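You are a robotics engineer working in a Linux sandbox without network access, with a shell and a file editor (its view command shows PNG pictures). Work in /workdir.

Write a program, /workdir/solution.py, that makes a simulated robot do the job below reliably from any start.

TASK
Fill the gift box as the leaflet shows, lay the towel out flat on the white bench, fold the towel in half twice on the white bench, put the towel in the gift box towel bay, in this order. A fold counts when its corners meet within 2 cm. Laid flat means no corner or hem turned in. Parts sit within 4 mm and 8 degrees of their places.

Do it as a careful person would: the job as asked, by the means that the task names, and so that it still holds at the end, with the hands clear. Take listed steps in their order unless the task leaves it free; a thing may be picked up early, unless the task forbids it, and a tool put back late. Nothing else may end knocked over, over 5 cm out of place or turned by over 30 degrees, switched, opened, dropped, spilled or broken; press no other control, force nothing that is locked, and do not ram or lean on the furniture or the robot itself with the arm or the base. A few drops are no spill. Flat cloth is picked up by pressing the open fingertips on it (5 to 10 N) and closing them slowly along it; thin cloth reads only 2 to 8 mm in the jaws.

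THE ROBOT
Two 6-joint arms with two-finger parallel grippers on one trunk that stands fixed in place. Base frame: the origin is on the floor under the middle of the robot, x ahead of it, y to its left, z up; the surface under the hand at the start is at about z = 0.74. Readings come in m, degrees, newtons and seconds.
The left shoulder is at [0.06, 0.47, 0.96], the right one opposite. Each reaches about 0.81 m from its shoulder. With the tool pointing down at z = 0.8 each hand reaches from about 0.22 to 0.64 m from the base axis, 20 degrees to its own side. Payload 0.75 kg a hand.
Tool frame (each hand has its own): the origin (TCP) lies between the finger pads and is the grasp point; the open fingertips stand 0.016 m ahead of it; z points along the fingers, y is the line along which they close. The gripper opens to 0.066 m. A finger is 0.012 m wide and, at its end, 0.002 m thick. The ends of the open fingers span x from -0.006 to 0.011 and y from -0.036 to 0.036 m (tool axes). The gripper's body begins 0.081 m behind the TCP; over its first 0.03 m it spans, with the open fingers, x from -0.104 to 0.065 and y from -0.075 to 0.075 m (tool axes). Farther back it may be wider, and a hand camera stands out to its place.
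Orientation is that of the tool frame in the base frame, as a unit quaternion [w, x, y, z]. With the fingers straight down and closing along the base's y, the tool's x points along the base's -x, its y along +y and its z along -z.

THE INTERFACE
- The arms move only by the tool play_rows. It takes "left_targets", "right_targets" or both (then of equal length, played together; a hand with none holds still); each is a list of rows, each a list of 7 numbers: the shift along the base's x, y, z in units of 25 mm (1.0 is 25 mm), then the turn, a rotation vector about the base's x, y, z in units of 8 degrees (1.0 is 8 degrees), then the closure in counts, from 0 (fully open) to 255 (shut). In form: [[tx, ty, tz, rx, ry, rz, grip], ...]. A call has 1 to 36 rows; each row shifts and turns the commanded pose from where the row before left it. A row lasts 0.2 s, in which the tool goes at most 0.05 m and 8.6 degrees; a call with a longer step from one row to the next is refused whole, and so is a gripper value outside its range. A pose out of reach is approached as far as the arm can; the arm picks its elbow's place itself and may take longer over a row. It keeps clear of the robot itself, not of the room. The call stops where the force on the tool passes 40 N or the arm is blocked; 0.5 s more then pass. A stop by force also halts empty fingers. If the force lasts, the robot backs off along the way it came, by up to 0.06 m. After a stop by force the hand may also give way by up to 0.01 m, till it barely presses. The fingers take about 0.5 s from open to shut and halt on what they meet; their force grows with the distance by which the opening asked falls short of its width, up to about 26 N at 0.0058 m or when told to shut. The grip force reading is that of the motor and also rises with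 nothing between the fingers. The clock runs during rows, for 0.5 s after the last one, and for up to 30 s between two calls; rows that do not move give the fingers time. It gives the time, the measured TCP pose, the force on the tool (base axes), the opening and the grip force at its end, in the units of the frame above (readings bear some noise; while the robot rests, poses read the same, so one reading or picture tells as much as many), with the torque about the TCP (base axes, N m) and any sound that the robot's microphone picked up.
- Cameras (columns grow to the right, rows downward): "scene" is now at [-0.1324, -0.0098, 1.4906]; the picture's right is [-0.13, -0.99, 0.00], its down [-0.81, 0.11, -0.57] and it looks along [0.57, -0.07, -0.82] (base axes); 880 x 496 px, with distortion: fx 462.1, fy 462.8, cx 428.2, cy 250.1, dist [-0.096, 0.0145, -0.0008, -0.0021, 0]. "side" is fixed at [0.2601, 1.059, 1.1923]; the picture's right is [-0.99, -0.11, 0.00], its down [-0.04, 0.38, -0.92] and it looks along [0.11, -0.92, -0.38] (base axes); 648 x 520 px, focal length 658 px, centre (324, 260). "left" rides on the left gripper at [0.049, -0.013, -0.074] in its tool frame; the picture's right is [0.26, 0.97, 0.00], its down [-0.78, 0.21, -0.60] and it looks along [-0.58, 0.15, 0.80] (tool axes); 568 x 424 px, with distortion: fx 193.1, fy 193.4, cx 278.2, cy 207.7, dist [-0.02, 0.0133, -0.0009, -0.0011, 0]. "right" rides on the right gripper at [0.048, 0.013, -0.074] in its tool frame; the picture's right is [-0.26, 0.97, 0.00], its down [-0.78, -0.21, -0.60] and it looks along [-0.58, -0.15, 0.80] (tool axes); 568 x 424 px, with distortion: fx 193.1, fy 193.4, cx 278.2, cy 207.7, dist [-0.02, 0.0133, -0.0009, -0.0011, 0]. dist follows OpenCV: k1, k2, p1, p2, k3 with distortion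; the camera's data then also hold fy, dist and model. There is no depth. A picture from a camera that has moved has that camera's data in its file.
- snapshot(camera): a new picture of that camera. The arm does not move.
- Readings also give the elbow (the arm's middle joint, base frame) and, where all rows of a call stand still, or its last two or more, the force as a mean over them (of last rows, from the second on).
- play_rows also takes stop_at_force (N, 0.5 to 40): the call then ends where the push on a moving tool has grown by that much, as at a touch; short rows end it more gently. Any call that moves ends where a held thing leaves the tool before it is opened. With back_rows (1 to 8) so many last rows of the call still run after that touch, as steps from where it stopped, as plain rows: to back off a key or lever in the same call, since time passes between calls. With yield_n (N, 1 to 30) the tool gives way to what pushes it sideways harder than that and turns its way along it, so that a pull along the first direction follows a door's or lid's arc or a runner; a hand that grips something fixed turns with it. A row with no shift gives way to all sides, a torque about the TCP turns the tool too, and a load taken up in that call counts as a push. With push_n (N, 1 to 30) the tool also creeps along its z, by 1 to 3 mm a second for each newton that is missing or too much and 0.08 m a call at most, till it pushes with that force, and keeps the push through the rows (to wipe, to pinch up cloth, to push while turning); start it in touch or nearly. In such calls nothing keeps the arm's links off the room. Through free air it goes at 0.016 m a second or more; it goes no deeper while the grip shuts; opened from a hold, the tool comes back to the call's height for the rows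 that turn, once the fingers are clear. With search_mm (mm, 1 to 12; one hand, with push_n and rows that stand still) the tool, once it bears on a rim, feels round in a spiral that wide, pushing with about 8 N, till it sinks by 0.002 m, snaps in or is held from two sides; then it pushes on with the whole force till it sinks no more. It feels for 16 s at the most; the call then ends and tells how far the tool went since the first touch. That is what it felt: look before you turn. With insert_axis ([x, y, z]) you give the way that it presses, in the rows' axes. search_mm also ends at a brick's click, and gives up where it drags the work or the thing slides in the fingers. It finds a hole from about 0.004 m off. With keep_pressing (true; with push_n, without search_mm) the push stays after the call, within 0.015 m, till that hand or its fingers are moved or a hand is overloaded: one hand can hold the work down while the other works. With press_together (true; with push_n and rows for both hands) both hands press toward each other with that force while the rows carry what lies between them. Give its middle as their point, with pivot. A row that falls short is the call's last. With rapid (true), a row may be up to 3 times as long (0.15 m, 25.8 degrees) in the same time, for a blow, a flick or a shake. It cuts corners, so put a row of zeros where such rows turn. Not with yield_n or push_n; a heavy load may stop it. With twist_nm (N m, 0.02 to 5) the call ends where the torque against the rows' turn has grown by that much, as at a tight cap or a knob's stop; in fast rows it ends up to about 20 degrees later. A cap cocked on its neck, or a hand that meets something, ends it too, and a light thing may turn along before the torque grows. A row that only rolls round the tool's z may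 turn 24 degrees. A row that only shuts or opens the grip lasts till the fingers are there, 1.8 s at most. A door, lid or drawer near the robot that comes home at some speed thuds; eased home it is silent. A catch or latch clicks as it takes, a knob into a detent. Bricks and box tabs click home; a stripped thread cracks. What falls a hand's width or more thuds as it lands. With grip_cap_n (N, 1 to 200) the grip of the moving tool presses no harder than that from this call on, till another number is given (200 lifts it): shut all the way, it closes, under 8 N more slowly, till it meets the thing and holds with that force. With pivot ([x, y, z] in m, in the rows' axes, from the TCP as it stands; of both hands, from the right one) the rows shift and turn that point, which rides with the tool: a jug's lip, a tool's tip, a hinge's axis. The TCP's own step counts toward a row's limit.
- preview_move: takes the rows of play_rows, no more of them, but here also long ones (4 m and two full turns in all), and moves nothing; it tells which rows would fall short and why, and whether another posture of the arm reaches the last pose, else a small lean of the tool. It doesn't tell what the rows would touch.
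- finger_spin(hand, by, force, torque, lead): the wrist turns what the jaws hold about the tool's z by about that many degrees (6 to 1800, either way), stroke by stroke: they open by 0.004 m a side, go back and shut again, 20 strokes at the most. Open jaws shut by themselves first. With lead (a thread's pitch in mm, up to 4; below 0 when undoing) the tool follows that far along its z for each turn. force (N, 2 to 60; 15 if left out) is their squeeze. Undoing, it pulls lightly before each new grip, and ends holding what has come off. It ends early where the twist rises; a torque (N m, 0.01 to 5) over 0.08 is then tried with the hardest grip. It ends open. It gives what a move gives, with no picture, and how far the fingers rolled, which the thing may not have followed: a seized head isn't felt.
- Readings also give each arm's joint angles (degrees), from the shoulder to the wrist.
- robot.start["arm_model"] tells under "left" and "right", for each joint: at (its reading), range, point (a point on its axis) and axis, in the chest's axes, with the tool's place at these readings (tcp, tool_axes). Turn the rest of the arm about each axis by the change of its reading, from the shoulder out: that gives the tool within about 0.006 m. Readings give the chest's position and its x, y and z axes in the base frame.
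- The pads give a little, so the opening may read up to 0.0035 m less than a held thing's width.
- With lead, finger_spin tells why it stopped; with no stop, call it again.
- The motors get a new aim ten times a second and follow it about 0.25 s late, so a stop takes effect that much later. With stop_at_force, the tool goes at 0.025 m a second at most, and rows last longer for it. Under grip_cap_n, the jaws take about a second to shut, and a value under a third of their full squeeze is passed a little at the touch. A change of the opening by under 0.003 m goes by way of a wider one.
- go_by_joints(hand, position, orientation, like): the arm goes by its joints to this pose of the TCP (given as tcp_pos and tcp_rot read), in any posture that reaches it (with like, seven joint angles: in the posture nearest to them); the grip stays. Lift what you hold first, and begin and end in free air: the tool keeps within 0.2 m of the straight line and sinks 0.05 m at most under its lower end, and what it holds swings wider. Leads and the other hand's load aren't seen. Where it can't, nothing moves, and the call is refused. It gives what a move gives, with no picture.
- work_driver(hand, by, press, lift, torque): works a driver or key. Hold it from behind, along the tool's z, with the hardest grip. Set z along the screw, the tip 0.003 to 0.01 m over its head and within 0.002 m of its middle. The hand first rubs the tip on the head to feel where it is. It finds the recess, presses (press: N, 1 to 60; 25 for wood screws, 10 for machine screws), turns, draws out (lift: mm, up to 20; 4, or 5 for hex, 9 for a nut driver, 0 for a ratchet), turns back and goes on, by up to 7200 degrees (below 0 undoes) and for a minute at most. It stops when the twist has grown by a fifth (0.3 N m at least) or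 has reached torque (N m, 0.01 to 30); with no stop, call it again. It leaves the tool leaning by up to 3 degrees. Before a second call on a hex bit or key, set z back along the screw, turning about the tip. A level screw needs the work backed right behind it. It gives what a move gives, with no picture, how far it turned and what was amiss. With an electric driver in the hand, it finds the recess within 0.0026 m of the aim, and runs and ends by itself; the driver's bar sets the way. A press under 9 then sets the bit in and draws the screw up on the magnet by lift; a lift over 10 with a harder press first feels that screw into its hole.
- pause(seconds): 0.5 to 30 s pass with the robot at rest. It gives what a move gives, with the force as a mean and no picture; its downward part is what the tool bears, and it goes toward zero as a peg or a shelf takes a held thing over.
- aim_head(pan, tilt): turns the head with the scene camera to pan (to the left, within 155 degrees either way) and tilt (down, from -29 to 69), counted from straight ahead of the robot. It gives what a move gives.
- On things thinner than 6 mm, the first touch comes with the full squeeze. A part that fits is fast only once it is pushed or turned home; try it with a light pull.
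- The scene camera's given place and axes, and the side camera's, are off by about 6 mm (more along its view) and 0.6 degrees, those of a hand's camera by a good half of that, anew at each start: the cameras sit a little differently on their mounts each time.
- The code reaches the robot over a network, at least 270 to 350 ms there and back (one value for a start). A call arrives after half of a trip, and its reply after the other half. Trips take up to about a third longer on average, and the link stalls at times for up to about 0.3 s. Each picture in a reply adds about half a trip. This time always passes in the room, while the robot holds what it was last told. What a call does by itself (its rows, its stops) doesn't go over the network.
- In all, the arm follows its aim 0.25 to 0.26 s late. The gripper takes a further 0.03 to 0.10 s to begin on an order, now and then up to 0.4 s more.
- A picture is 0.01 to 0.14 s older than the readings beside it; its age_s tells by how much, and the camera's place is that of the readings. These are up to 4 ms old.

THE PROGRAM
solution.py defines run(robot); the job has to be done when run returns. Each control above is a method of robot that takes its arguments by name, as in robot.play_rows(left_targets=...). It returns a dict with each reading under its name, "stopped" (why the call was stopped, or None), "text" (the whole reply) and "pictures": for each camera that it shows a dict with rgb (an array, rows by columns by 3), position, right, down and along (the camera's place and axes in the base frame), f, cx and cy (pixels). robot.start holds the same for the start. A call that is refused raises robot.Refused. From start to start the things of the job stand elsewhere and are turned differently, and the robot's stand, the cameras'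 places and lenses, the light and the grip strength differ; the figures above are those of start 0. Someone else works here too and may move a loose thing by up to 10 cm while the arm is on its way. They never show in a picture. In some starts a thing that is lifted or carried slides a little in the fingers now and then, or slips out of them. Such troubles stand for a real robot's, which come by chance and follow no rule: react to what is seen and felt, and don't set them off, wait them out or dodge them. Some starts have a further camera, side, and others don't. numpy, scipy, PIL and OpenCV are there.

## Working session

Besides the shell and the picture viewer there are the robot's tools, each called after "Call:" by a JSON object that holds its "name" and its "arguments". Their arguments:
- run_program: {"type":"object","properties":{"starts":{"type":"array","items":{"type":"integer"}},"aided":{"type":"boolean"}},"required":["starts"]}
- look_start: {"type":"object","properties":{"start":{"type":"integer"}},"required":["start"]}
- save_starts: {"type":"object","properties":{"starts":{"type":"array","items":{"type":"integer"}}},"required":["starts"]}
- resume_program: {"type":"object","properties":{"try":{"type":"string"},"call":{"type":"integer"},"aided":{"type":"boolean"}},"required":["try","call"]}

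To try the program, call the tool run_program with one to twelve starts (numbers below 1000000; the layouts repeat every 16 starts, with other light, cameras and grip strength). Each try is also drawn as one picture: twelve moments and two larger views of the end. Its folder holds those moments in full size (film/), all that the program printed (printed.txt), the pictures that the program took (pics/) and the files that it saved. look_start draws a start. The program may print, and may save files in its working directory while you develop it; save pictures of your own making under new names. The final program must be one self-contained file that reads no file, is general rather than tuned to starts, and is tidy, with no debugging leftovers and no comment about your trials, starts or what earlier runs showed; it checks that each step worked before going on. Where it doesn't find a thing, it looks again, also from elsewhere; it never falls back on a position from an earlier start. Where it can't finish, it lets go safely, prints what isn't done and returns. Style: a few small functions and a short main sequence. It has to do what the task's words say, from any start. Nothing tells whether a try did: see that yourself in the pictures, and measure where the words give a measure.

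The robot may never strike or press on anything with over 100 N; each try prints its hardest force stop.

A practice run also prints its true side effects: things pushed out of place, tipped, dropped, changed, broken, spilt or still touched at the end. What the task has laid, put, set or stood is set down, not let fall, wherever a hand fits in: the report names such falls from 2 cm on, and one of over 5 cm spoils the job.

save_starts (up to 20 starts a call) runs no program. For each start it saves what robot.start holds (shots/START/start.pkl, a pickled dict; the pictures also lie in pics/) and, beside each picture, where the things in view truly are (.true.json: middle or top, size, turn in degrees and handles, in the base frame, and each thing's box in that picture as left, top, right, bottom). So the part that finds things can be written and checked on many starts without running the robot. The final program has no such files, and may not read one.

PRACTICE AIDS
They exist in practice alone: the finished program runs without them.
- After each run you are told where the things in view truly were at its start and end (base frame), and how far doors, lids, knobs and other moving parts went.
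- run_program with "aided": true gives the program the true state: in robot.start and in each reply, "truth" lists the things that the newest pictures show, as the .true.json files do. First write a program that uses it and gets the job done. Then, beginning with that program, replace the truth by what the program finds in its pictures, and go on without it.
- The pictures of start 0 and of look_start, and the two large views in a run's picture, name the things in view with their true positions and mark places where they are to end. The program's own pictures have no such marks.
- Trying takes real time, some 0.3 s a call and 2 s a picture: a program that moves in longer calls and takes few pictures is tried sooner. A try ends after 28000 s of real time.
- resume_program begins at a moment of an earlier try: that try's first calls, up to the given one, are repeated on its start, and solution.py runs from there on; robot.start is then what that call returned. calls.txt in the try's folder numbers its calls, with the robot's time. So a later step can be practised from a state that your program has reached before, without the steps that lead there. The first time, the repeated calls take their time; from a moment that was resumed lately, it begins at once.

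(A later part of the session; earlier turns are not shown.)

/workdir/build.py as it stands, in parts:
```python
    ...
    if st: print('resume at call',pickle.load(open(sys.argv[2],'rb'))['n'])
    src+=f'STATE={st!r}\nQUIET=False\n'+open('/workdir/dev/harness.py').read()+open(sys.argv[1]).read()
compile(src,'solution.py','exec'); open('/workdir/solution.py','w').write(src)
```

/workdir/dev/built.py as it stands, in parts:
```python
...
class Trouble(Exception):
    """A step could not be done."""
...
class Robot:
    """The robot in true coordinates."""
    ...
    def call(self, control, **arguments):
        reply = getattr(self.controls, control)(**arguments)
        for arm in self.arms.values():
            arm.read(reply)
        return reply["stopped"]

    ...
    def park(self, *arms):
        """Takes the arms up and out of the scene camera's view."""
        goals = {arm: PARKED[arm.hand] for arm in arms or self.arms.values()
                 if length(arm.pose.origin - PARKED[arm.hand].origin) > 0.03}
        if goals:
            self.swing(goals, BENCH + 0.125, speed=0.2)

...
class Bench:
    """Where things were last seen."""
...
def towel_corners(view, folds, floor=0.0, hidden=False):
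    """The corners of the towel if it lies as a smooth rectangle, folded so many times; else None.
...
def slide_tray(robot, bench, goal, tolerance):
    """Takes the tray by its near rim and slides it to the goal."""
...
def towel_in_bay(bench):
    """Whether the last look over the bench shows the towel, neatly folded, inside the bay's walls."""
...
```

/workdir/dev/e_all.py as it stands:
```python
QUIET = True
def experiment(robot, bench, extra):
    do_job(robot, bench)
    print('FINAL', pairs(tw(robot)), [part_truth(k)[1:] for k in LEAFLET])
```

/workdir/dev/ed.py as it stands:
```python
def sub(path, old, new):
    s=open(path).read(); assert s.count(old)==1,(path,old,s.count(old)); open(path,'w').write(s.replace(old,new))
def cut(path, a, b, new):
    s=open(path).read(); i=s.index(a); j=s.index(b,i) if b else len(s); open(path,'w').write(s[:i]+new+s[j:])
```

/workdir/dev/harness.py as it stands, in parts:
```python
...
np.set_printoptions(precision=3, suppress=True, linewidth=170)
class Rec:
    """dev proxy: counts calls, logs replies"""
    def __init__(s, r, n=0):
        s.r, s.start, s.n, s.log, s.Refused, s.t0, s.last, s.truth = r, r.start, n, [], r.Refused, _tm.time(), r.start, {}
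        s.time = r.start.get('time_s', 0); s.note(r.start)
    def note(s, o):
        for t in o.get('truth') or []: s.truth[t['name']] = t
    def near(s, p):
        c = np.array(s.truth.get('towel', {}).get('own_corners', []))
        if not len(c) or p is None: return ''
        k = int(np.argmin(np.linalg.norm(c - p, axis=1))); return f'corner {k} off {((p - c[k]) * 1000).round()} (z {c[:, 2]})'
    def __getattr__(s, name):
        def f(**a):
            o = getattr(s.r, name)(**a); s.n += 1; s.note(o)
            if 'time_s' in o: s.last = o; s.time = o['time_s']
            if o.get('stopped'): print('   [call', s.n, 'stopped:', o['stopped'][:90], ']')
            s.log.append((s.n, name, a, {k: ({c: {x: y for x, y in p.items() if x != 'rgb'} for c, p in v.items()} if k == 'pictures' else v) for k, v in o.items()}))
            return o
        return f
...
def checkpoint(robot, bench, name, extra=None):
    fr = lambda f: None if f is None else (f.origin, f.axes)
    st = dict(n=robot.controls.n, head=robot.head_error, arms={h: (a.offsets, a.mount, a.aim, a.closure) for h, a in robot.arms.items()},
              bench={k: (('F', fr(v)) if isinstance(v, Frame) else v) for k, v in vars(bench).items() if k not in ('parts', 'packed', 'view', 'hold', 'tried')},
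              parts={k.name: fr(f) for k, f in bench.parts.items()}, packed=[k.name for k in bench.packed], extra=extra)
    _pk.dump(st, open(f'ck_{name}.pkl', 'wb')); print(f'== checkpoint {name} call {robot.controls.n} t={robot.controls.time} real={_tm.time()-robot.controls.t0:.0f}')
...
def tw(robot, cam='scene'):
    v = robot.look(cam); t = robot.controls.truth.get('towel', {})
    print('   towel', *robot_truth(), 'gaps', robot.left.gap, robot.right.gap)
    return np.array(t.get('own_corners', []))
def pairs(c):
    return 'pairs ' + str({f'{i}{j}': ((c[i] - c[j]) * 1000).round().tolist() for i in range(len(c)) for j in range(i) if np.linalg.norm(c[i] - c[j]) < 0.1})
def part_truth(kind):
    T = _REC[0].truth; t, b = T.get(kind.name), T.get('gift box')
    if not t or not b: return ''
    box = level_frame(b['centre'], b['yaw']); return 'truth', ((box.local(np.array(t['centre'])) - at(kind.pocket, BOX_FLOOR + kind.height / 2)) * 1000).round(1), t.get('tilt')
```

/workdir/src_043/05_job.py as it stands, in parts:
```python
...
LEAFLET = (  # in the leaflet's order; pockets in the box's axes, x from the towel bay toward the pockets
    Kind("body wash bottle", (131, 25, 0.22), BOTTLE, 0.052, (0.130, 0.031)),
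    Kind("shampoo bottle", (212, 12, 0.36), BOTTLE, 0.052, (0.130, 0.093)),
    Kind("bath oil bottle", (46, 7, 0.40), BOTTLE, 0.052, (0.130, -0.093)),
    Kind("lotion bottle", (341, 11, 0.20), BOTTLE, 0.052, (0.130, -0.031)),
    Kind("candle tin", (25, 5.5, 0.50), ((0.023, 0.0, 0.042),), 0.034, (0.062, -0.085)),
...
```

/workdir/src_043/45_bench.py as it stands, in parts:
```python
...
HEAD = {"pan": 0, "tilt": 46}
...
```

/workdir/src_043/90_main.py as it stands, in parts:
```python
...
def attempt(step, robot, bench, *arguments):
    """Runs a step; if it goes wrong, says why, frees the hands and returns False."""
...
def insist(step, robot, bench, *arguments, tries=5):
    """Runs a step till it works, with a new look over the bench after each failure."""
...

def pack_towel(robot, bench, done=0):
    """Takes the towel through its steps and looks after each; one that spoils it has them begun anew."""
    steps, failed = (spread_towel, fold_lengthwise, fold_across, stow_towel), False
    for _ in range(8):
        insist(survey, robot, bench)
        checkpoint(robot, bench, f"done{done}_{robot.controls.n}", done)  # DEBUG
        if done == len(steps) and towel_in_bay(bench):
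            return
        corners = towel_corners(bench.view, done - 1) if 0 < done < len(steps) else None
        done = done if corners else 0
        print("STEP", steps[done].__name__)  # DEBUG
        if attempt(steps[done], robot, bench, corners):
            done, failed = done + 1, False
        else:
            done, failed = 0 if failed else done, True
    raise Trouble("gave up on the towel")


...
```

```bash
cd /workdir; cat src/65_hang.py src/70_spread.py src/75_fold.py
```

```text
# ---------------------------------------------------------------- finding the towel's corners in the air

HANGING_PLACE = np.array([0.39, 0.04, 1.43])
LEAST_DIAGONAL = 0.415  # between two hands that hold opposite corners, once the lower one has eased off


def pointing(arm, position, lean, turn=0.0):
    """The tool at this position, leaning away from its shoulder, or by `turn` to the side of that."""
    return Frame(np.array(position, float), tool(arm.azimuth(np.array(position)) + turn * SIDE[arm.hand], lean))


def steepest(arm, position):
    """The tool at this position, as nearly upright as the arm allows."""
    poses = [pointing(arm, position, lean) for lean in range(0, 121, 5)]
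    return next((pose for pose in poses if arm.reaches(pose, 4)), poses[-1])


def outline_gaps(view, points):
    """How far each point lies outside the towel's outline in this view, and whether the view can tell."""
    teal = opened(view.likeness(TOWEL_COLOUR) > 0.4, 1)
    pixels, away = view.project(points), np.linalg.norm(points - view.eye, axis=1)
    gaps = view.sample(cv2.distanceTransform((~teal).astype(np.uint8), cv2.DIST_L2, 5), pixels) * away / view.lens[0, 0]
    shown = (view.sample(view.robot_mask & ~teal, pixels, 1.0) < 0.5) & ((points - view.eye) @ view.axes[:, 2] > 0.02)
    doubt = 0.02 * np.maximum(away - 0.12, 0)
    return np.maximum(gaps - doubt, 0) * shown, shown


def lowest_tip(views, grip):
    """The lowest point of the towel that hangs from `grip`, carved out of its outlines; None if there is none."""
    low, high = grip - [0.15, 0.15, 0.58], grip + [0.15, 0.15, -0.08]
    for step in (0.006, 0.0015):
        points = np.stack(np.meshgrid(*(np.arange(a, b, step) for a, b in zip(low, high))), -1).reshape(-1, 3)
        gaps, shown = zip(*(outline_gaps(view, points) for view in views))
        cost = points[:, 2] + 3 * np.linalg.norm(gaps, axis=0)
        cost[(np.sum(shown, 0) < max(len(views) - 1, 2)) | (np.max(gaps, 0) > 0.01)] = np.inf
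        if np.isinf(cost.min()):
            return None
        tip = points[cost < cost.min() + step].mean(0) if step < 0.002 else points[np.argmin(cost)]
        low, high = tip - 0.018, tip + 0.018
    return tip


def rough_tip(view, grip):
    """The towel's lowest point in the scene camera's view, taken to hang plumb; None if nothing hangs there."""
    plumb = grip - np.arange(0.05, 0.6, 0.005)[:, None] * UP
    rows = plumb[:, None] + np.arange(-0.12, 0.12, 0.003)[:, None] * [0, 1, 0]
    covered = (view.sample(view.likeness(TOWEL_COLOUR), view.project(rows)) > 0.5).sum(1) > 1
    return plumb[covered][-1] if covered.sum() > 5 else None


def tip_width(view, tip):
    """How many millimetres wide the towel shows in this view a little above its tip."""
    line = tip + 0.025 * UP + np.arange(-0.05, 0.05, 0.001)[:, None] * unit(np.cross(tip - view.eye, UP))
    return view.sample(view.likeness(TOWEL_COLOUR), view.project(line)).sum()


def look_at_tip(robot, arm, grip):
    """Looks at the hanging towel's lowest tip from two sides; returns it, the views and the side nearer to edge on."""
    views = [robot.look("scene")]
    tip = rough_tip(views[0], grip)
    if tip is None:
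        raise Trouble("the towel slipped out of the fingers")
    for turn in (-28, 25):
        way = rot("z", arm.azimuth(grip) + turn * SIDE[arm.hand])[:, 0]
        robot.swing({arm: pointing(arm, at(grip - 0.16 * way, max(tip[2] + 0.02, BENCH + 0.18)), 72)}, gap=FULL_GAP)
        views.append(robot.look(arm.hand))
        found = lowest_tip(views, grip)
        tip = tip if found is None else found
        print("  tip", found, robot.controls.near(tip))  # DEBUG
    print("  widths", [tip_width(view, tip) for view in views[1:]])  # DEBUG
    return tip, views, -1 if tip_width(views[1], tip) < tip_width(views[2], tip) else 1


def take_lowest_tip(robot, arm, grip, misses):
    """Has the arm grip the lowest tip of the towel that hangs from `grip`; tells whether it did.

    After each miss it comes from another side and grips higher. The wrist turns aside only while the tool is level."""
    def behind(back, turn):
        pose = pointing(arm, tip + (0.014 + 0.004 * misses) * UP, 92, turn)
        return shifted(pose, -back * pose.axes[:, 2])

    tip, views, side = look_at_tip(robot, arm, grip)
    turns = [turn for turn in side * (1, -1, 0)[misses % 3] * np.array([30, 15, 0])
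             if arm.reaches(behind(0.12, turn), 3) and arm.reaches(behind(-0.02, turn), 3)]
    if not turns:
        raise Trouble(f"the towel's lowest corner hangs out of the {arm.hand} arm's reach")
    for way in ((0.12, 0), (0.09, turns[0])), ((0.035, turns[0]),):
        robot.move({arm: [behind(*step) for step in way]}, speed=0.1)
        views.append(robot.look(arm.hand))
        found = lowest_tip(views, grip)
        tip = tip if found is None else found
        print("  tip", found, robot.controls.near(tip))  # DEBUG
    robot.move({arm: [behind(-0.011 if misses else -0.006, turns[0])]}, speed=0.05)
    robot.grip([arm], 0.0, rows=4)
    print("  took", arm.gap, round(length(grip - arm.pose.origin), 3), turns[0], arm.joints, robot.other(arm).gap)  # DEBUG
    if holds_cloth(arm):
        robot.move({arm: [pointing(arm, arm.pose.origin + 0.015 * UP, 92)]})
        return holds_cloth(arm)
    robot.grip([arm], FULL_GAP)
    robot.move({arm: [behind(0.08, turns[0]), behind(0.12, 0)]}, speed=0.1)
    return False


def hand_over(robot, giver, taker):
    """Lets the towel go with one hand, and hangs it up with the other."""
    level = max(taker.pose.origin[2], 1.14)
    robot.move({taker: [pointing(taker, (0.39, 0.04 + 0.04 * SIDE[taker.hand], level), 60)],
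                giver: [pointing(giver, (0.39, 0.04 + 0.06 * SIDE[giver.hand], level), 60)]}, speed=0.14)
    robot.grip([giver], FULL_GAP)
    away = pointing(giver, (0.33, 0.04 + 0.22 * SIDE[giver.hand], level + 0.03), 40)
    robot.move({giver: [away, away], taker: [taker.pose, steepest(taker, HANGING_PLACE)]}, speed=0.14, settle=4)


def take_diagonal(robot, holder):
    """Goes from any grip on the towel to one by two opposite corners: the lowest tip is always a corner."""
    robot.move({holder: [steepest(holder, at(HANGING_PLACE, z)) for z in (1.1, HANGING_PLACE[2])]}, speed=0.14, settle=4)
    for handovers in range(5):
        taker = robot.other(holder)
        if not any(take_lowest_tip(robot, taker, holder.pose.origin, misses) for misses in range(5)):
            break
        if handovers and length(holder.pose.origin - taker.pose.origin) > LEAST_DIAGONAL:
            return
        hand_over(robot, holder, taker)
        holder = taker
    raise Trouble("two opposite corners of the towel could not be found")


# ---------------------------------------------------------------- laying the towel out

TIP_INSET = 0.008  # a corner that is held by its tip is held this far in, along either hem


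def lay_diagonal(robot, site):
    """Stretches the towel between its two held corners and trails it down, the other two toward the robot."""
    diagonal = math.hypot(TOWEL_LENGTH, TOWEL_WIDTH)
    middle = site[1] + diagonal / 2 - 0.015
    robot.move({arm: [pointing(arm, (0.36, 0.08 + 0.14 * SIDE[arm.hand], 1.16), 50)] for arm in robot.arms.values()},
               speed=0.14)
    for steps in ((0.0, 0.3),), ((-0.02, 0.225), (0.175, 0.045), (0.195, 0.012)):
        robot.move({arm: [reaching(arm, np.array([site[0] + x, middle + (diagonal / 2 - 0.007) * SIDE[arm.hand], BENCH + z]),
                                   tool(-58 * SIDE[arm.hand], 20)) for x, z in steps] for arm in robot.arms.values()},
                   speed=0.13, settle=2)
        check_hold(robot.arms.values())


def hem_line(view, ear):
    """How plainly the long hem of this ear runs on over the other layer, as a dark line."""
    shade = np.log(np.maximum(view.colours[..., 1], 0.02))
    along, across = np.arange(0.17, 0.29, 0.002), np.arange(-0.05, 0.05, 0.001)
    points = ear.place(np.stack(np.meshgrid(along, across, [0.002], indexing="ij"), -1)[:, :, 0])
    strip, cloth = view.sample(shade, view.project(points)), view.sample(towel_evidence(view), view.project(points))
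    groove = np.minimum(np.roll(strip, 5, 1), np.roll(strip, -5, 1)) - strip
    groove = np.clip(groove, -0.1, 0.1) * (np.minimum(np.roll(cloth, 9, 1), np.roll(cloth, -9, 1)) > 0.5)
    rows = np.arange(len(along))
    return max(groove[rows, np.linspace(first, first + drift, len(rows)).round().astype(int)].mean()
               for first in range(28, 73) for drift in range(-22, 23))


def upper_ear(robot):
    """Of the two free corners of the diagonally laid towel, the one of the upper layer, with the arm on its side."""
    view, ears = robot.look("scene"), []
    cloth = blobs(opened(Plan.of(view, towel_evidence(view), BENCH + LAYER) > 0, 2))
    places = Plan.places(pixels_of(cloth[0])) if cloth else np.zeros((0, 2))
    for arm, other in itertools.permutations(robot.arms.values()):
        own, opposite = fingertips(arm)[:2], fingertips(other)[:2]
        side = places[(places[:, 1] - (own[1] + opposite[1]) / 2) * SIDE[arm.hand] > 0.04]
        if len(side):
            tip = side[np.argmin(side[:, 0])]
            ear, fill = fit_corner(view, corner_frame(tip, opposite - tip, own - tip), 0.025)
            ears.append((hem_line(view, ear), fill, arm, ear))
            print("  ear", arm.hand, ear.origin, round(ear.heading), round(float(fill), 2), round(float(ears[-1][0]), 3), robot.controls.near(ear.origin))  # DEBUG
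    whole = [ear for ear in ears if ear[1] > 0.7]
    if whole and (max(ear[0] for ear in whole) > 0.02 or len(whole) == 1 and max(ear[0] for ear in ears) < 0.02):
        return max(whole, key=lambda ear: ear[0])[2:]
    return None


def lay_by_hem(robot, site, insets):
    """Lifts the towel by the long hem that both hands hold, and trails it down toward the robot."""
    def way(arm, steps):
        y = site[1] + TOWEL_LENGTH / 2 + (TOWEL_LENGTH / 2 + 0.003 - insets[arm]) * SIDE[arm.hand]
        axes = tool((-50 if insets[arm] == TIP_INSET else -75) * SIDE[arm.hand], 12)
        return [reaching(arm, np.array([site[0] + x, y, BENCH + z]), axes) for x, z in steps]

    for steps in ((0.15, 0.32), (0.33, 0.32)), ((0.315, 0.265), (0.235, 0.225), (0.16, 0.16), (0.04, 0.045), (0.018, 0.014)):
        robot.move({arm: way(arm, steps) for arm in insets}, speed=0.13, settle=3)
        check_hold(insets)
    let_go(robot, dict.fromkeys(insets, np.array([-1.0, 0, 0])), 0.04)


def spread_towel(robot, bench, _):
    make_room(robot, bench)
    site = towel_site(bench)
    checkpoint(robot, bench, "room")  # DEBUG
    take_diagonal(robot, take_heap(robot, bench))
    checkpoint(robot, bench, "diag")  # DEBUG
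    for _ in range(3):
        lay_diagonal(robot, site)
        checkpoint(robot, bench, "crown")  # DEBUG
        if found := upper_ear(robot):
            break
    else:
        raise Trouble("the towel's upper corner is not to be seen")
    arm, ear = found
    let_go(robot, {arm: np.array([0, SIDE[arm.hand], 0])}, 0.04)
    take_hems(robot, {arm: ear}, INSET, 1)
    lay_by_hem(robot, site, {other: INSET if other is arm else TIP_INSET for other in robot.arms.values()})


# ---------------------------------------------------------------- folding the towel and stowing it

TRAIL = 0.8  # a lifted and drawn towel reaches this share of its length from the fingers
STUB = {1: 0.012, 2: 0.012}  # by layers: a released hem falls so far beyond the fingertips
ASIDE = {1: (0, -0.004, 0), 2: (0.004, 0, 0)}  # by layers: makes up for the outer layer's longer way round the folds
BAY_PATH = ((-0.085, 0.33), (-0.095, 0.21), (-0.03, 0.185), (0.045, 0.105), (0.08, 0.04), (0.09, 0.008))  # along, height


def swapped(corner):
    return Frame(corner.origin, corner.axes[:, [1, 0, 2]])


def lower_hem(robot, arm, way, stretch):
    """How far the lower layer's hem lies beyond the fingertips, judged over a stretch on the camera's side."""
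    view, steps = robot.look(arm.hand), np.arange(-0.02, 0.06, 0.0005)
    beside = np.cross(UP, way) * np.sign(np.cross(UP, way) @ arm.pose.axes[:, 0])
    points = at(fingertips(arm), BENCH + LAYER) + steps[:, None, None] * way + np.arange(0.007, stretch, 0.001)[:, None] * beside
    return steps[np.argmax(view.sample(towel_evidence(view), view.project(points)).sum(1).cumsum())]


def fold_over(robot, starts, goals, inset, layers, pull):
    """Folds the towel so that the corner at each arm's start comes onto the corner at its goal.

    Their frames have x along the hem and y toward the fold. The towel is first drawn back by `pull`."""
    starts = take_hems(robot, starts, inset, layers)
    way = unit(sum(at(goals[arm].origin - starts[arm].origin, 0) for arm in starts))
    span = np.mean([length(goals[arm].origin - starts[arm].origin) for arm in starts])
    axes = {arm: tool(bearing(way) + 90 * np.sign(wrap(bearing(-arm.pose.axes[:, 0]) - bearing(way)))) for arm in starts}
    leads, top, low = dict.fromkeys(starts, 0.004 * layers), span / 2 - 0.018, 0.005 + 2 * layers * LAYER

    def go(steps, speed):
        robot.move({arm: [reaching(arm, at(goal.place([inset, 0, 0]) + ASIDE[layers] + (leads[arm] * (height > low) - back) * way, BENCH + height),
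                                   axes[arm]) for back, height in steps] for arm, goal in goals.items()}, speed=speed, settle=1)
        check_hold(starts, layers)

    goals = {arm: shifted(goal, -pull * way) for arm, goal in goals.items()}
    go([(0.9 * span - pull, 0.3 * span), (TRAIL * span, 0.4 * span)], 0.1)
    for _ in range(4):
        view = robot.look("scene")
        goals = {arm: fit_corner(view, goal, 0.05)[0] for arm, goal in goals.items()}
        if layers == 1:
            goals = {arm: see_corner(robot, arm, goal, 0.03) for arm, goal in goals.items()}
        print("  goal", [robot.controls.near(goal.origin) for goal in goals.values()])  # DEBUG
        go([(span / 2, top), (top - 0.004, top), (0.036, 0.048 + layers * LAYER), (0.015, low), (0.004, low)], 0.07)
        misses = {arm: lower_hem(robot, arm, way, min(inset - 0.005, 0.04)) - STUB[layers] for arm in starts}
        print("  misses", [round(1000 * m) for m in misses.values()], [fingertips(arm) for arm in starts], robot_truth())  # DEBUG
        if max(map(abs, misses.values())) < 0.0048:
            break
        go([(0.04, 0.05), (span / 2, top), (TRAIL * span, 0.4 * span)], 0.1)
        leads = {arm: leads[arm] + misses[arm] for arm in starts}
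    else:
        raise Trouble("the towel's hems do not come to meet")
    let_go(robot, dict.fromkeys(starts, way))
    print([pairs(tw(robot, arm.hand)) for arm in starts][-1])  # DEBUG


def fold_lengthwise(robot, bench, corners):
    """With both hands, lays the near long hem on the far one."""
    far_left, far_right, near_right, near_left = corners
    crease = np.mean([corner.origin[0] for corner in corners])
    fold_over(robot, {robot.left: near_left, robot.right: near_right}, {robot.left: far_left, robot.right: far_right},
              INSET, 1, max(crease - max(bench.front + 0.03, 0.31), 0.01))


def fold_across(robot, bench, corners):
    """With the left hand, lays the strip's left end on its right end."""
    far_left, far_right, _, _ = corners
    fold_over(robot, {robot.left: swapped(far_left)}, {robot.left: swapped(far_right)}, 0.05, 2,
              max(towel_site(bench)[1] + 0.1 - far_right.origin[1], 0.015))


def way_into_bay(arm, bench, hem, grip_side):
    """The cost and the poses of the best way to trail the folded towel into its bay from the open end, held at `hem`."""
    obstacles, options = Obstacles(bench.heights(towel=False)), []
    for sign, tilt in itertools.product((1, -1), (8, 0, -8)):
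        way = sign * bench.box.axes[:, 1]
        heading = bearing(-way) + grip_side
        axes = turned(tilt * np.cross(-way, UP)) @ tool(heading)
        middle = bench.box.place(BAY_MIDDLE) + axes[:, 0] * hem
        poses = [reaching(arm, middle + along * way + height * UP, axes) for along, height in BAY_PATH]
        room = min(obstacles.room(pose.place(gripper_points(arm.hand, 0.024))) for pose in poses[-2:])
        if room and all(arm.reaches(pose) for pose in poses):
            turn = abs(wrap(heading - arm.azimuth(middle))) + 2 * length(turn_between(axes, poses[-1].axes))
            options.append((turn / 100 + (1.5, 0.5, 0, 0)[room - 1] - tilt / 50, way, poses))
    if not options:
        raise Trouble("the right hand has no way into the towel bay")
    return min(options, key=lambda option: option[0])[1:]


def stow_towel(robot, bench, corners):
    """With the right hand, takes the folded towel by its open end and trails it into the bay."""
    arm, inset = robot.right, 0.052
    corner = take_hems(robot, {arm: swapped(corners[1])}, inset, 4)[arm]
    inward, heading = corner.axes[:, 1], bearing(-arm.pose.axes[:, 0])
    grip_side = 90 * np.sign(wrap(heading - bearing(inward)))
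    hem = (inset - TOWEL_WIDTH / 4) * np.sign(corner.axes[:, 0] @ arm.pose.axes[:, 0])
    robot.move({arm: [reaching(arm, fingertips(arm) + ahead * inward + height * UP, tool(bearing(inward) + grip_side))
                      for ahead, height in ((0.02, 0.09), (0.03, 0.31))]}, speed=0.1)
    check_hold([arm], 4)
    way, poses = way_into_bay(arm, bench, hem, grip_side)
    robot.move({arm: poses[:1]}, speed=0.1, settle=3)
    check_hold([arm], 4)
    tw(robot)  # DEBUG
    robot.move({arm: poses[1:]}, speed=0.07, settle=1)
    check_hold([arm], 4)
    print(pairs(tw(robot, "right")))  # DEBUG
    let_go(robot, {arm: 0.3 * way}, 0.024)
    print(pairs(tw(robot, "right")))  # DEBUG


def towel_in_bay(bench):
    """Whether the last look over the bench shows the towel, neatly folded, inside the bay's walls."""
    view, (a, b) = bench.view, BOX_HALF
    rim = [(-a, -b), (DIVIDER[1], -b), (DIVIDER[1], b), (-a, b)]
    walls = [bench.box.place([(*end, z) for end in ends for z in (0.02, BOX_HEIGHT)]) for ends in zip(rim, np.roll(rim, 1, 0))]
    hidden = view.covered_by(*walls, *bench.hulls()) & (view.likeness(TOWEL_COLOUR) < 0.5)
    corners = towel_corners(view, 2, BOX_FLOOR, hidden)
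    return bool(corners) and all(np.all(np.abs(bench.box.local(corner.origin) - BAY_MIDDLE)[:2] < (0.097, b + 0.003))
                                 for corner in corners)
```

```bash
cd /workdir; PYTHONPATH=dev python3 - <<'E'
from ed import *
p='src/90_main.py'
cut(p,'def pack_towel(',None,'''def fill_box(robot, bench):
    insist(calibrate, robot, bench)
    checkpoint(robot, bench, "cal")  # DEBUG
    for kind in LEAFLET:
        insist(pack_part, robot, bench, kind)
        checkpoint(robot, bench, f"p{len(bench.packed)}")  # DEBUG


def pack_towel(robot, bench, done=0):
    """Takes the towel through its steps and looks after each; one that spoils it has them begun anew."""
    steps, failed = (spread_towel, fold_lengthwise, fold_across, stow_towel), False
    for _ in range(24):
        insist(survey, robot, bench)
        checkpoint(robot, bench, f"done{done}_{robot.controls.n}", done)  # DEBUG
        if done == len(steps) and towel_in_bay(bench):
            return
        corners = towel_corners(bench.view, done - 1) if 0 < done < len(steps) else None
        done = done if corners else 0
        print("STEP", steps[done].__name__)  # DEBUG
        if attempt(steps[done], robot, bench, corners):
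            done, failed = done + 1, False
        else:
            done, failed = 0 if failed else done, True
    raise Trouble("gave up on the towel")


def return_tray(robot, bench):
    if bench.tray_home:
        slide_tray(robot, bench, bench.tray_home, 0.02)


def run(controls):
    robot, bench = Robot(controls), Bench()
    robot.call("aim_head", **HEAD)
    try:
        fill_box(robot, bench)
        pack_towel(robot, bench)
    except Trouble as trouble:
        left = [f"the {kind.name}" for kind in LEAFLET if kind not in bench.packed] + ["the towel"]
        print(f"Not done ({trouble}). Still to be packed: {', '.join(left)}.")
    try:
        insist(return_tray, robot, bench)
        robot.park()
    except (Trouble, controls.Refused) as trouble:
        print(f"The tray is not back in its place, or the hands are not clear ({trouble}).")
''')
sub('dev/harness.py','''        def f(**a):
''','''        def f(**a):
            if _tm.time() - s.t0 > CAP: raise TimeoutError('cap')
''')
sub('dev/harness.py','class Rec:','CAP = 2350\nclass Rec:')
open('dev/e_all.py','w').write('''QUIET = True
def experiment(robot, bench, extra):
    if extra is None and not bench.box:
        robot.call("aim_head", **HEAD); fill_box(robot, bench)
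    pack_towel(robot, bench, extra or 0)
    insist(return_tray, robot, bench); robot.park()
    print('FINAL', pairs(tw(robot)), [part_truth(k)[1:] for k in LEAFLET])
''')
E
dev/mk.sh e_all
```

```text
(no output)
```

Call:
{"name": "run_program", "arguments": {"starts": [16,17,18,20,23,25], "aided": true}}

```text
start 16: the program ran to its end; ended at 1042 s after 520 calls; force stops 0; side effects: gift tray was pushed out of place; gift towel is still touched; picture: runs/044_start16/film.png
truly, at the start (base frame, m): gift box middle [0.45, -0.369, 0.758], turned -173.0 degrees; shampoo bottle middle [0.556, 0.012, 0.781], turned -158.0 degrees; body wash bottle middle [0.474, -0.049, 0.781], turned 112.0 degrees; lotion bottle middle [0.564, -0.171, 0.781], turned 162.0 degrees; bath oil bottle middle [0.348, 0.114, 0.781], turned 98.0 degrees; bath salt jar middle [0.326, -0.02, 0.766], turned -52.0 degrees; hand cream jar middle [0.459, -0.162, 0.763], turned -168.0 degrees; candle tin middle [0.445, 0.122, 0.761], turned -161.0 degrees; towel middle [0.457, 0.279, 0.773], its own corners [[0.359, 0.289, 0.747], [0.447, 0.339, 0.747], [0.6, 0.235, 0.757], [0.488, 0.351, 0.798]], 23% lying open; white bench top [0.59, -0.08, 0.74], turned -90.0 degrees; gift box towel bay top [0.519, -0.36, 0.744], turned -173.0 degrees; towel tray middle [0.476, 0.334, 0.751], turned -75.0 degrees
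truly, at the end (base frame, m): gift box middle [0.45, -0.368, 0.758], turned -172.0 degrees; shampoo bottle middle [0.335, -0.479, 0.785], turned -144.0 degrees; body wash bottle middle [0.326, -0.415, 0.785], turned 70.0 degrees; lotion bottle middle [0.318, -0.355, 0.785], turned -150.0 degrees; bath oil bottle middle [0.309, -0.292, 0.785], turned 46.0 degrees; bath salt jar middle [0.399, -0.46, 0.77], turned -115.0 degrees; hand cream jar middle [0.388, -0.376, 0.767], turned 170.0 degrees; candle tin middle [0.378, -0.293, 0.765], turned 177.0 degrees; towel middle [0.406, 0.069, 0.94], its own corners [[0.353, 0.119, 1.008], [0.342, 0.086, 1.07], [0.401, 0.121, 0.743], [0.394, 0.003, 0.745]], 11% lying open; white bench top [0.59, -0.08, 0.74], turned -90.0 degrees; gift box towel bay top [0.519, -0.358, 0.744], turned -172.0 degrees

start 17: the program ran to its end; ended at 1096 s after 544 calls; force stops 1, the hardest at 40 N; side effects: gift tray was pushed out of place; gift towel is still touched; picture: runs/044_start17/film.png
truly, at the start (base frame, m): gift box middle [0.439, -0.372, 0.758], turned -90.0 degrees; shampoo bottle middle [0.595, -0.143, 0.781], turned -50.0 degrees; body wash bottle middle [0.373, 0.066, 0.781], turned -98.0 degrees; lotion bottle middle [0.504, -0.09, 0.781], turned -44.0 degrees; bath oil bottle middle [0.464, 0.046, 0.781], turned 156.0 degrees; bath salt jar middle [0.423, -0.047, 0.766], turned 45.0 degrees; hand cream jar middle [0.316, -0.051, 0.763], turned -136.0 degrees; candle tin middle [0.438, 0.121, 0.761], turned 162.0 degrees; towel middle [0.47, 0.262, 0.765], its own corners [[0.365, 0.278, 0.743], [0.453, 0.3, 0.747], [0.618, 0.201, 0.743], [0.413, 0.191, 0.743]], 32% lying open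; white bench top [0.59, -0.08, 0.74], turned -90.0 degrees; gift box towel bay top [0.439, -0.302, 0.744], turned -90.0 degrees; towel tray middle [0.537, 0.355, 0.751], turned -102.0 degrees
truly, at the end (base frame, m): gift box middle [0.44, -0.372, 0.758], turned -90.0 degrees; shampoo bottle middle [0.534, -0.503, 0.785], turned -80.0 degrees; body wash bottle middle [0.472, -0.503, 0.785], turned -158.0 degrees; lotion bottle middle [0.408, -0.502, 0.785], turned -93.0 degrees; bath oil bottle middle [0.347, -0.502, 0.785], turned 56.0 degrees; bath salt jar middle [0.526, -0.435, 0.77], turned 45.0 degrees; hand cream jar middle [0.44, -0.433, 0.767], turned -116.0 degrees; candle tin middle [0.356, -0.434, 0.765], turned -115.0 degrees; towel middle [0.379, 0.125, 0.752], its own corners [[0.437, 0.029, 0.744], [0.442, 0.025, 0.753], [0.441, 0.034, 0.776], [0.424, 0.05, 0.784]], 26% lying open; white bench top [0.59, -0.08, 0.74], turned -90.0 degrees; gift box towel bay top [0.44, -0.302, 0.744], turned -90.0 degrees; grey lead middle [0.384, -0.905, 0.743]; grey plug middle [0.522, -0.859, 0.746], turned -90.0 degrees

start 18: the program ran to its end; ended at 1084 s after 531 calls; force stops 0; side effects: gift tray was pushed out of place; gift towel is still touched; picture: runs/044_start18/film.png
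truly, at the start (base frame, m): gift box middle [0.437, -0.391, 0.758], turned -99.0 degrees; shampoo bottle middle [0.46, 0.12, 0.781], turned 76.0 degrees; body wash bottle middle [0.548, 0.013, 0.781], turned -71.0 degrees; lotion bottle middle [0.399, 0.131, 0.781], turned -75.0 degrees; bath oil bottle middle [0.292, 0.023, 0.781], turned -162.0 degrees; bath salt jar middle [0.417, 0.033, 0.766], turned -16.0 degrees; hand cream jar middle [0.475, -0.163, 0.763], turned 28.0 degrees; candle tin middle [0.277, -0.073, 0.761], turned -12.0 degrees; towel middle [0.41, 0.329, 0.773], its own corners [[0.281, 0.344, 0.744], [0.42, 0.4, 0.749], [0.536, 0.285, 0.747], [0.436, 0.396, 0.749]], 22% lying open; white bench top [0.54, -0.03, 0.74], turned -90.0 degrees; gift box towel bay top [0.448, -0.322, 0.744], turned -99.0 degrees; towel tray middle [0.49, 0.368, 0.751], turned -113.0 degrees
truly, at the end (base frame, m): gift box middle [0.437, -0.391, 0.758], turned -99.0 degrees; shampoo bottle middle [0.509, -0.535, 0.785], turned -12.0 degrees; body wash bottle middle [0.449, -0.524, 0.785], turned -89.0 degrees; lotion bottle middle [0.388, -0.516, 0.785], turned -63.0 degrees; bath oil bottle middle [0.326, -0.506, 0.785], turned 119.0 degrees; bath salt jar middle [0.512, -0.465, 0.77], turned -145.0 degrees; hand cream jar middle [0.427, -0.453, 0.767], turned 59.0 degrees; candle tin middle [0.343, -0.44, 0.765], turned -31.0 degrees; towel middle [0.395, 0.229, 0.778], its own corners [[0.452, 0.021, 0.751], [0.453, 0.024, 0.743], [0.459, 0.453, 0.78], [0.442, 0.375, 0.928]], 43% lying open; white bench top [0.54, -0.03, 0.74], turned -90.0 degrees; gift box towel bay top [0.448, -0.322, 0.744], turned -99.0 degrees; grey lead middle [0.334, -0.855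, 0.743]; grey plug middle [0.472, -0.809, 0.746], turned -90.0 degrees; towel tray middle [0.757, 0.45, 0.751], turned -91.0 degrees; grey plug middle [0.472, -0.901, 0.746], turned -90.0 degrees

start 20: the program ran to its end; ended at 182 s after 81 calls; force stops 0; side effects: none; picture: runs/044_start20/film.png
truly, at the start (base frame, m): gift box middle [0.553, -0.259, 0.758], turned -20.0 degrees; shampoo bottle middle [0.459, 0.028, 0.781], turned 99.0 degrees; body wash bottle middle [0.449, -0.036, 0.781], turned 112.0 degrees; lotion bottle middle [0.584, 0.088, 0.781], turned 153.0 degrees; bath oil bottle middle [0.399, 0.147, 0.781], turned 121.0 degrees; bath salt jar middle [0.608, -0.005, 0.766], turned -63.0 degrees; hand cream jar middle [0.529, 0.016, 0.763], turned -85.0 degrees; candle tin middle [0.337, 0.011, 0.761], turned 165.0 degrees; towel middle [0.506, 0.329, 0.772], its own corners [[0.407, 0.342, 0.747], [0.498, 0.388, 0.747], [0.643, 0.267, 0.757], [0.53, 0.383, 0.771]], 24% lying open; white bench top [0.64, -0.03, 0.74], turned -90.0 degrees; gift box towel bay top [0.488, -0.235, 0.744], turned -20.0 degrees; towel tray middle [0.495, 0.35, 0.751], turned -102.0 degrees
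truly, at the end (base frame, m): gift box middle [0.555, -0.259, 0.758], turned -20.0 degrees; shampoo bottle middle [0.459, 0.028, 0.781], turned 99.0 degrees; body wash bottle middle [0.689, -0.274, 0.785], turned 82.0 degrees; lotion bottle middle [0.584, 0.088, 0.781], turned 153.0 degrees; bath oil bottle middle [0.399, 0.147, 0.781], turned 121.0 degrees; bath salt jar middle [0.608, -0.005, 0.766], turned -63.0 degrees; hand cream jar middle [0.529, 0.016, 0.763], turned -85.0 degrees; candle tin middle [0.337, 0.011, 0.761], turned 165.0 degrees; towel middle [0.506, 0.329, 0.772], its own corners [[0.407, 0.342, 0.747], [0.498, 0.388, 0.747], [0.643, 0.267, 0.757], [0.53, 0.383, 0.771]], 24% lying open; white bench top [0.64, -0.03, 0.74], turned -90.0 degrees; gift box towel bay top [0.489, -0.235, 0.744], turned -20.0 degrees; grey lead middle [0.435, -0.855, 0.743]

start 23: the program ran to its end; ended at 366 s after 214 calls; force stops 0; side effects: none; picture: runs/044_start23/film.png
truly, at the start (base frame, m): gift box middle [0.417, -0.258, 0.758], turned -89.0 degrees; shampoo bottle middle [0.693, 0.227, 0.781], turned -11.0 degrees; body wash bottle middle [0.585, -0.052, 0.781], turned 15.0 degrees; lotion bottle middle [0.589, 0.198, 0.781], turned -67.0 degrees; bath oil bottle middle [0.472, 0.002, 0.781], turned -172.0 degrees; bath salt jar middle [0.345, 0.062, 0.766], turned 147.0 degrees; hand cream jar middle [0.321, -0.041, 0.763], turned -58.0 degrees; candle tin middle [0.572, 0.044, 0.761], turned 19.0 degrees; towel middle [0.454, 0.43, 0.771], its own corners [[0.357, 0.443, 0.747], [0.449, 0.488, 0.747], [0.589, 0.379, 0.769], [0.469, 0.495, 0.765]], 24% lying open; white bench top [0.59, 0.07, 0.74], turned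 -90.0 degrees; gift box towel bay top [0.416, -0.188, 0.744], turned -89.0 degrees; towel tray middle [0.453, 0.45, 0.751], turned -75.0 degrees
truly, at the end (base frame, m): gift box middle [0.416, -0.258, 0.758], turned -89.0 degrees; shampoo bottle middle [0.531, -0.387, 0.782], turned -97.0 degrees; body wash bottle middle [0.45, -0.387, 0.785], turned 5.0 degrees; lotion bottle middle [0.589, 0.198, 0.781], turned -67.0 degrees; bath oil bottle middle [0.472, 0.002, 0.781], turned -172.0 degrees; bath salt jar middle [0.345, 0.062, 0.766], turned 147.0 degrees; hand cream jar middle [0.321, -0.041, 0.763], turned -58.0 degrees; candle tin middle [0.572, 0.044, 0.761], turned 19.0 degrees; towel middle [0.454, 0.43, 0.771], its own corners [[0.357, 0.443, 0.747], [0.449, 0.488, 0.747], [0.589, 0.379, 0.769], [0.469, 0.495, 0.765]], 24% lying open; white bench top [0.59, 0.07, 0.74], turned -90.0 degrees; gift box towel bay top [0.415, -0.188, 0.744], turned -89.0 degrees; grey lead middle [0.384, -0.755, 0.743]; towel tray middle [0.453, 0.45, 0.751], turned -75.0 degrees; grey plug middle [0.522, -0.709, 0.746], turned -90.0 degrees; grey plug middle [0.522, -0.801, 0.746], turned -90.0 degrees; green plug middle [0.525, -0.863, 0.746], turned -90.0 degrees

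start 25: the program ran to its end; ended at 1173 s after 563 calls; force stops 0; side effects: gift tray was pushed out of place; picture: runs/044_start25/film.png
truly, at the start (base frame, m): gift box middle [0.467, -0.27, 0.758], turned -119.0 degrees; shampoo bottle middle [0.295, 0.027, 0.781], turned -104.0 degrees; body wash bottle middle [0.3, 0.241, 0.781], turned 76.0 degrees; lotion bottle middle [0.556, 0.029, 0.781], turned -103.0 degrees; bath oil bottle middle [0.413, 0.022, 0.781], turned -29.0 degrees; bath salt jar middle [0.295, 0.111, 0.766], turned 17.0 degrees; hand cream jar middle [0.558, 0.133, 0.763], turned -76.0 degrees; candle tin middle [0.576, 0.259, 0.761], turned -45.0 degrees; towel middle [0.456, 0.431, 0.771], its own corners [[0.358, 0.442, 0.747], [0.448, 0.488, 0.747], [0.594, 0.372, 0.743], [0.477, 0.492, 0.761]], 23% lying open; white bench top [0.59, 0.07, 0.74], turned -90.0 degrees; gift box towel bay top [0.501, -0.209, 0.744], turned -119.0 degrees; towel tray middle [0.423, 0.477, 0.751], turned -71.0 degrees
truly, at the end (base frame, m): gift box middle [0.466, -0.271, 0.758], turned -119.0 degrees; shampoo bottle middle [0.485, -0.43, 0.785], turned -162.0 degrees; body wash bottle middle [0.43, -0.4, 0.785], turned 8.0 degrees; lotion bottle middle [0.376, -0.37, 0.785], turned -171.0 degrees; bath oil bottle middle [0.322, -0.34, 0.785], turned -58.0 degrees; bath salt jar middle [0.509, -0.367, 0.77], turned -2.0 degrees; hand cream jar middle [0.435, -0.326, 0.767], turned -123.0 degrees; candle tin middle [0.363, -0.284, 0.765], turned -47.0 degrees; towel middle [0.424, 0.19, 0.743], its own corners [[0.291, 0.406, 0.743], [0.547, 0.409, 0.743], [0.548, -0.028, 0.743], [0.296, -0.028, 0.743]], 100%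 lying open; white bench top [0.59, 0.07, 0.74], turned -90.0 degrees; gift box towel bay top [0.5, -0.21, 0.744], turned -119.0 degrees
```

```bash
cd /workdir; cat > dev/sm.sh <<'E'
#!/bin/bash
# sm.sh prefix : short summary
for d in /workdir/runs/$1*; do echo "== $(basename $d)"; grep -h "^[a-zA-Z].*: \|^STEP\|checkpoint \(cal\|p7\|done\)\|^pairs\|stopped\|^FINAL\|^end\|Error\|FAR" $d/printed.txt | grep -v "^  " | sed 's/== checkpoint //' | cut -c1-${2:-150} | head -${3:-40}; done
E
chmod +x dev/sm.sh; dev/sm.sh 044 130
```

```text
== 044_start16
cal call 21 t=46.0 real=69
p7 call 260 t=411.2 real=483
done0_262 call 262 t=414.5 real=487
STEP spread_towel
done1_377 call 377 t=695.0 real=1175
STEP fold_lengthwise
pairs {'10': [-3.0, 3.0, -5.0], '32': [-3.0, -4.0, 21.0]}
done2_405 call 405 t=752.2 real=1282
STEP fold_across
fold across: the towel's hems do not come to meet
done2_434 call 434 t=842.4 real=1507
STEP spread_towel
spread towel: an arm did not get where it was sent
While freeing the hands: an arm did not get where it was sent
done0_506 call 506 t=995.5 real=2234
STEP spread_towel
spread towel: an arm did not get where it was sent
TimeoutError: cap
end t=1041.9 real=2362
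== 044_start17
cal call 21 t=45.7 real=69
p7 call 265 t=420.4 real=491
done0_267 call 267 t=424.7 real=496
STEP spread_towel
done1_357 call 357 t=642.3 real=1010
STEP fold_lengthwise
pairs {'10': [0.0, 3.0, -5.0], '32': [-3.0, 1.0, 21.0]}
done2_385 call 385 t=696.5 real=1115
STEP fold_across
pairs {'10': [3.0, 13.0, 5.0], '20': [-2.0, 9.0, -12.0], '21': [-5.0, -4.0, -17.0], '30': [-1.0, 9.0, -6.0], '31': [-4.0, -4.0, -1
done3_404 call 404 t=750.2 real=1228
STEP stow_towel
pairs {'10': [-11.0, 1.0, 0.0], '30': [-3.0, -7.0, -11.0], '31': [8.0, -8.0, -11.0]}
pairs {'10': [-14.0, 4.0, 3.0], '30': [-5.0, -8.0, -6.0], '31': [9.0, -12.0, -9.0]}
done4_438 call 438 t=838.0 real=1440
STEP spread_towel
done1_507 call 507 t=1015.4 real=2127
STEP fold_lengthwise
pairs {'10': [3.0, -4.0, 14.0], '32': [-2.0, -1.0, -11.0]}
done2_535 call 535 t=1070.2 real=2287
STEP fold_across
TimeoutError: cap
end t=1096.0 real=2353
== 044_start18
cal call 21 t=45.2 real=71
p7 call 255 t=402.3 real=462
done0_257 call 257 t=406.0 real=466
STEP spread_towel
done1_332 call 332 t=597.1 real=906
STEP fold_lengthwise
pairs {'10': [-2.0, -4.0, 13.0], '32': [-1.0, 5.0, -13.0]}
done2_360 call 360 t=651.9 real=1026
STEP fold_across
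pairs {'10': [1.0, -4.0, 6.0], '20': [1.0, -11.0, 12.0], '21': [0.0, -7.0, 6.0], '30': [-1.0, 5.0, 26.0], '31': [-2.0, 9.0, 20.0],
done3_375 call 375 t=692.5 real=1117
STEP stow_towel
pairs {'21': [-6.0, 4.0, 13.0], '31': [-17.0, -1.0, 16.0], '32': [-11.0, -5.0, 3.0]}
pairs {'21': [4.0, 8.0, 5.0], '31': [-13.0, 10.0, 20.0], '32': [-17.0, 2.0, 15.0]}
done4_391 call 391 t=741.3 real=1233
STEP spread_towel
spread towel: an arm did not get where it was sent
done0_413 call 413 t=799.2 real=1382
STEP spread_towel
spread towel: an arm did not get where it was sent
While freeing the hands: an arm did not get where it was sent
survey: an arm did not get where it was sent
done0_442 call 442 t=872.5 real=1614
STEP spread_towel
spread towel: an arm did not get where it was sent
survey: the move was stopped (stopped in row 30 (right hand): the arm was blocked; the commanded pose is now the measured one)
done0_449 call 449 t=896.0 real=1658
STEP spread_towel
done1_503 call 503 t=1024.8 real=2205
STEP fold_lengthwise
pairs {'10': [2.0, 7.0, -8.0], '32': [-1.0, -5.0, 9.0]}
done2_524 call 524 t=1065.4 real=2314
STEP fold_across
TimeoutError: cap
end t=1084.1 real=2353
== 044_start20
cal call 21 t=47.8 real=72
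pack part: neither hand has a way to take the shampoo bottle
pack part: neither hand has a way to take the shampoo bottle
pack part: neither hand has a way to take the shampoo bottle
pack part: neither hand has a way to take the shampoo bottle
pack part: neither hand has a way to take the shampoo bottle
end t=180.9 real=207
== 044_start23
cal call 21 t=47.5 real=70
pack part: the shampoo bottle does not seem to sit in its pocket
pack part: neither hand has a way to take the shampoo bottle
pack part: neither hand has a way to take the shampoo bottle
pack part: neither hand has a way to take the shampoo bottle
pack part: neither hand has a way to take the shampoo bottle
end t=365.8 real=432
== 044_start25
cal call 21 t=49.2 real=72
pack part: the candle tin is not where it was seen
p7 call 331 t=578.5 real=642
done0_333 call 333 t=583.1 real=647
STEP spread_towel
spread towel: the towel slipped out of the fingers
done0_370 call 370 t=691.4 real=866
STEP spread_towel
done1_424 call 424 t=835.5 real=1213
STEP fold_lengthwise
pairs {'10': [4.0, -8.0, 15.0], '32': [-1.0, 7.0, -9.0]}
done2_458 call 458 t=910.6 real=1377
STEP fold_across
pairs {'10': [6.0, -8.0, 5.0], '20': [9.0, -7.0, 11.0], '21': [3.0, 1.0, 6.0], '30': [9.0, 4.0, 22.0], '31': [3.0, 12.0, 17.0], '3
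done3_473 call 473 t=947.7 real=1460
STEP stow_towel
pairs {'10': [0.0, 23.0, 12.0], '20': [-2.0, 31.0, 19.0], '21': [-2.0, 8.0, 7.0], '30': [-15.0, 29.0, 26.0], '31': [-15.0, 6.0, 14
pairs {'10': [6.0, 19.0, 18.0], '20': [6.0, 25.0, 23.0], '21': [0.0, 6.0, 5.0], '30': [-1.0, 27.0, 32.0], '31': [-7.0, 8.0, 14.0],
done4_490 call 490 t=993.3 real=1615
STEP spread_towel
done1_559 call 559 t=1160.3 real=2337
STEP fold_lengthwise
m: way[0] for arm, way in ways.items()})
TimeoutError: cap
end t=1172.3 real=2350
```

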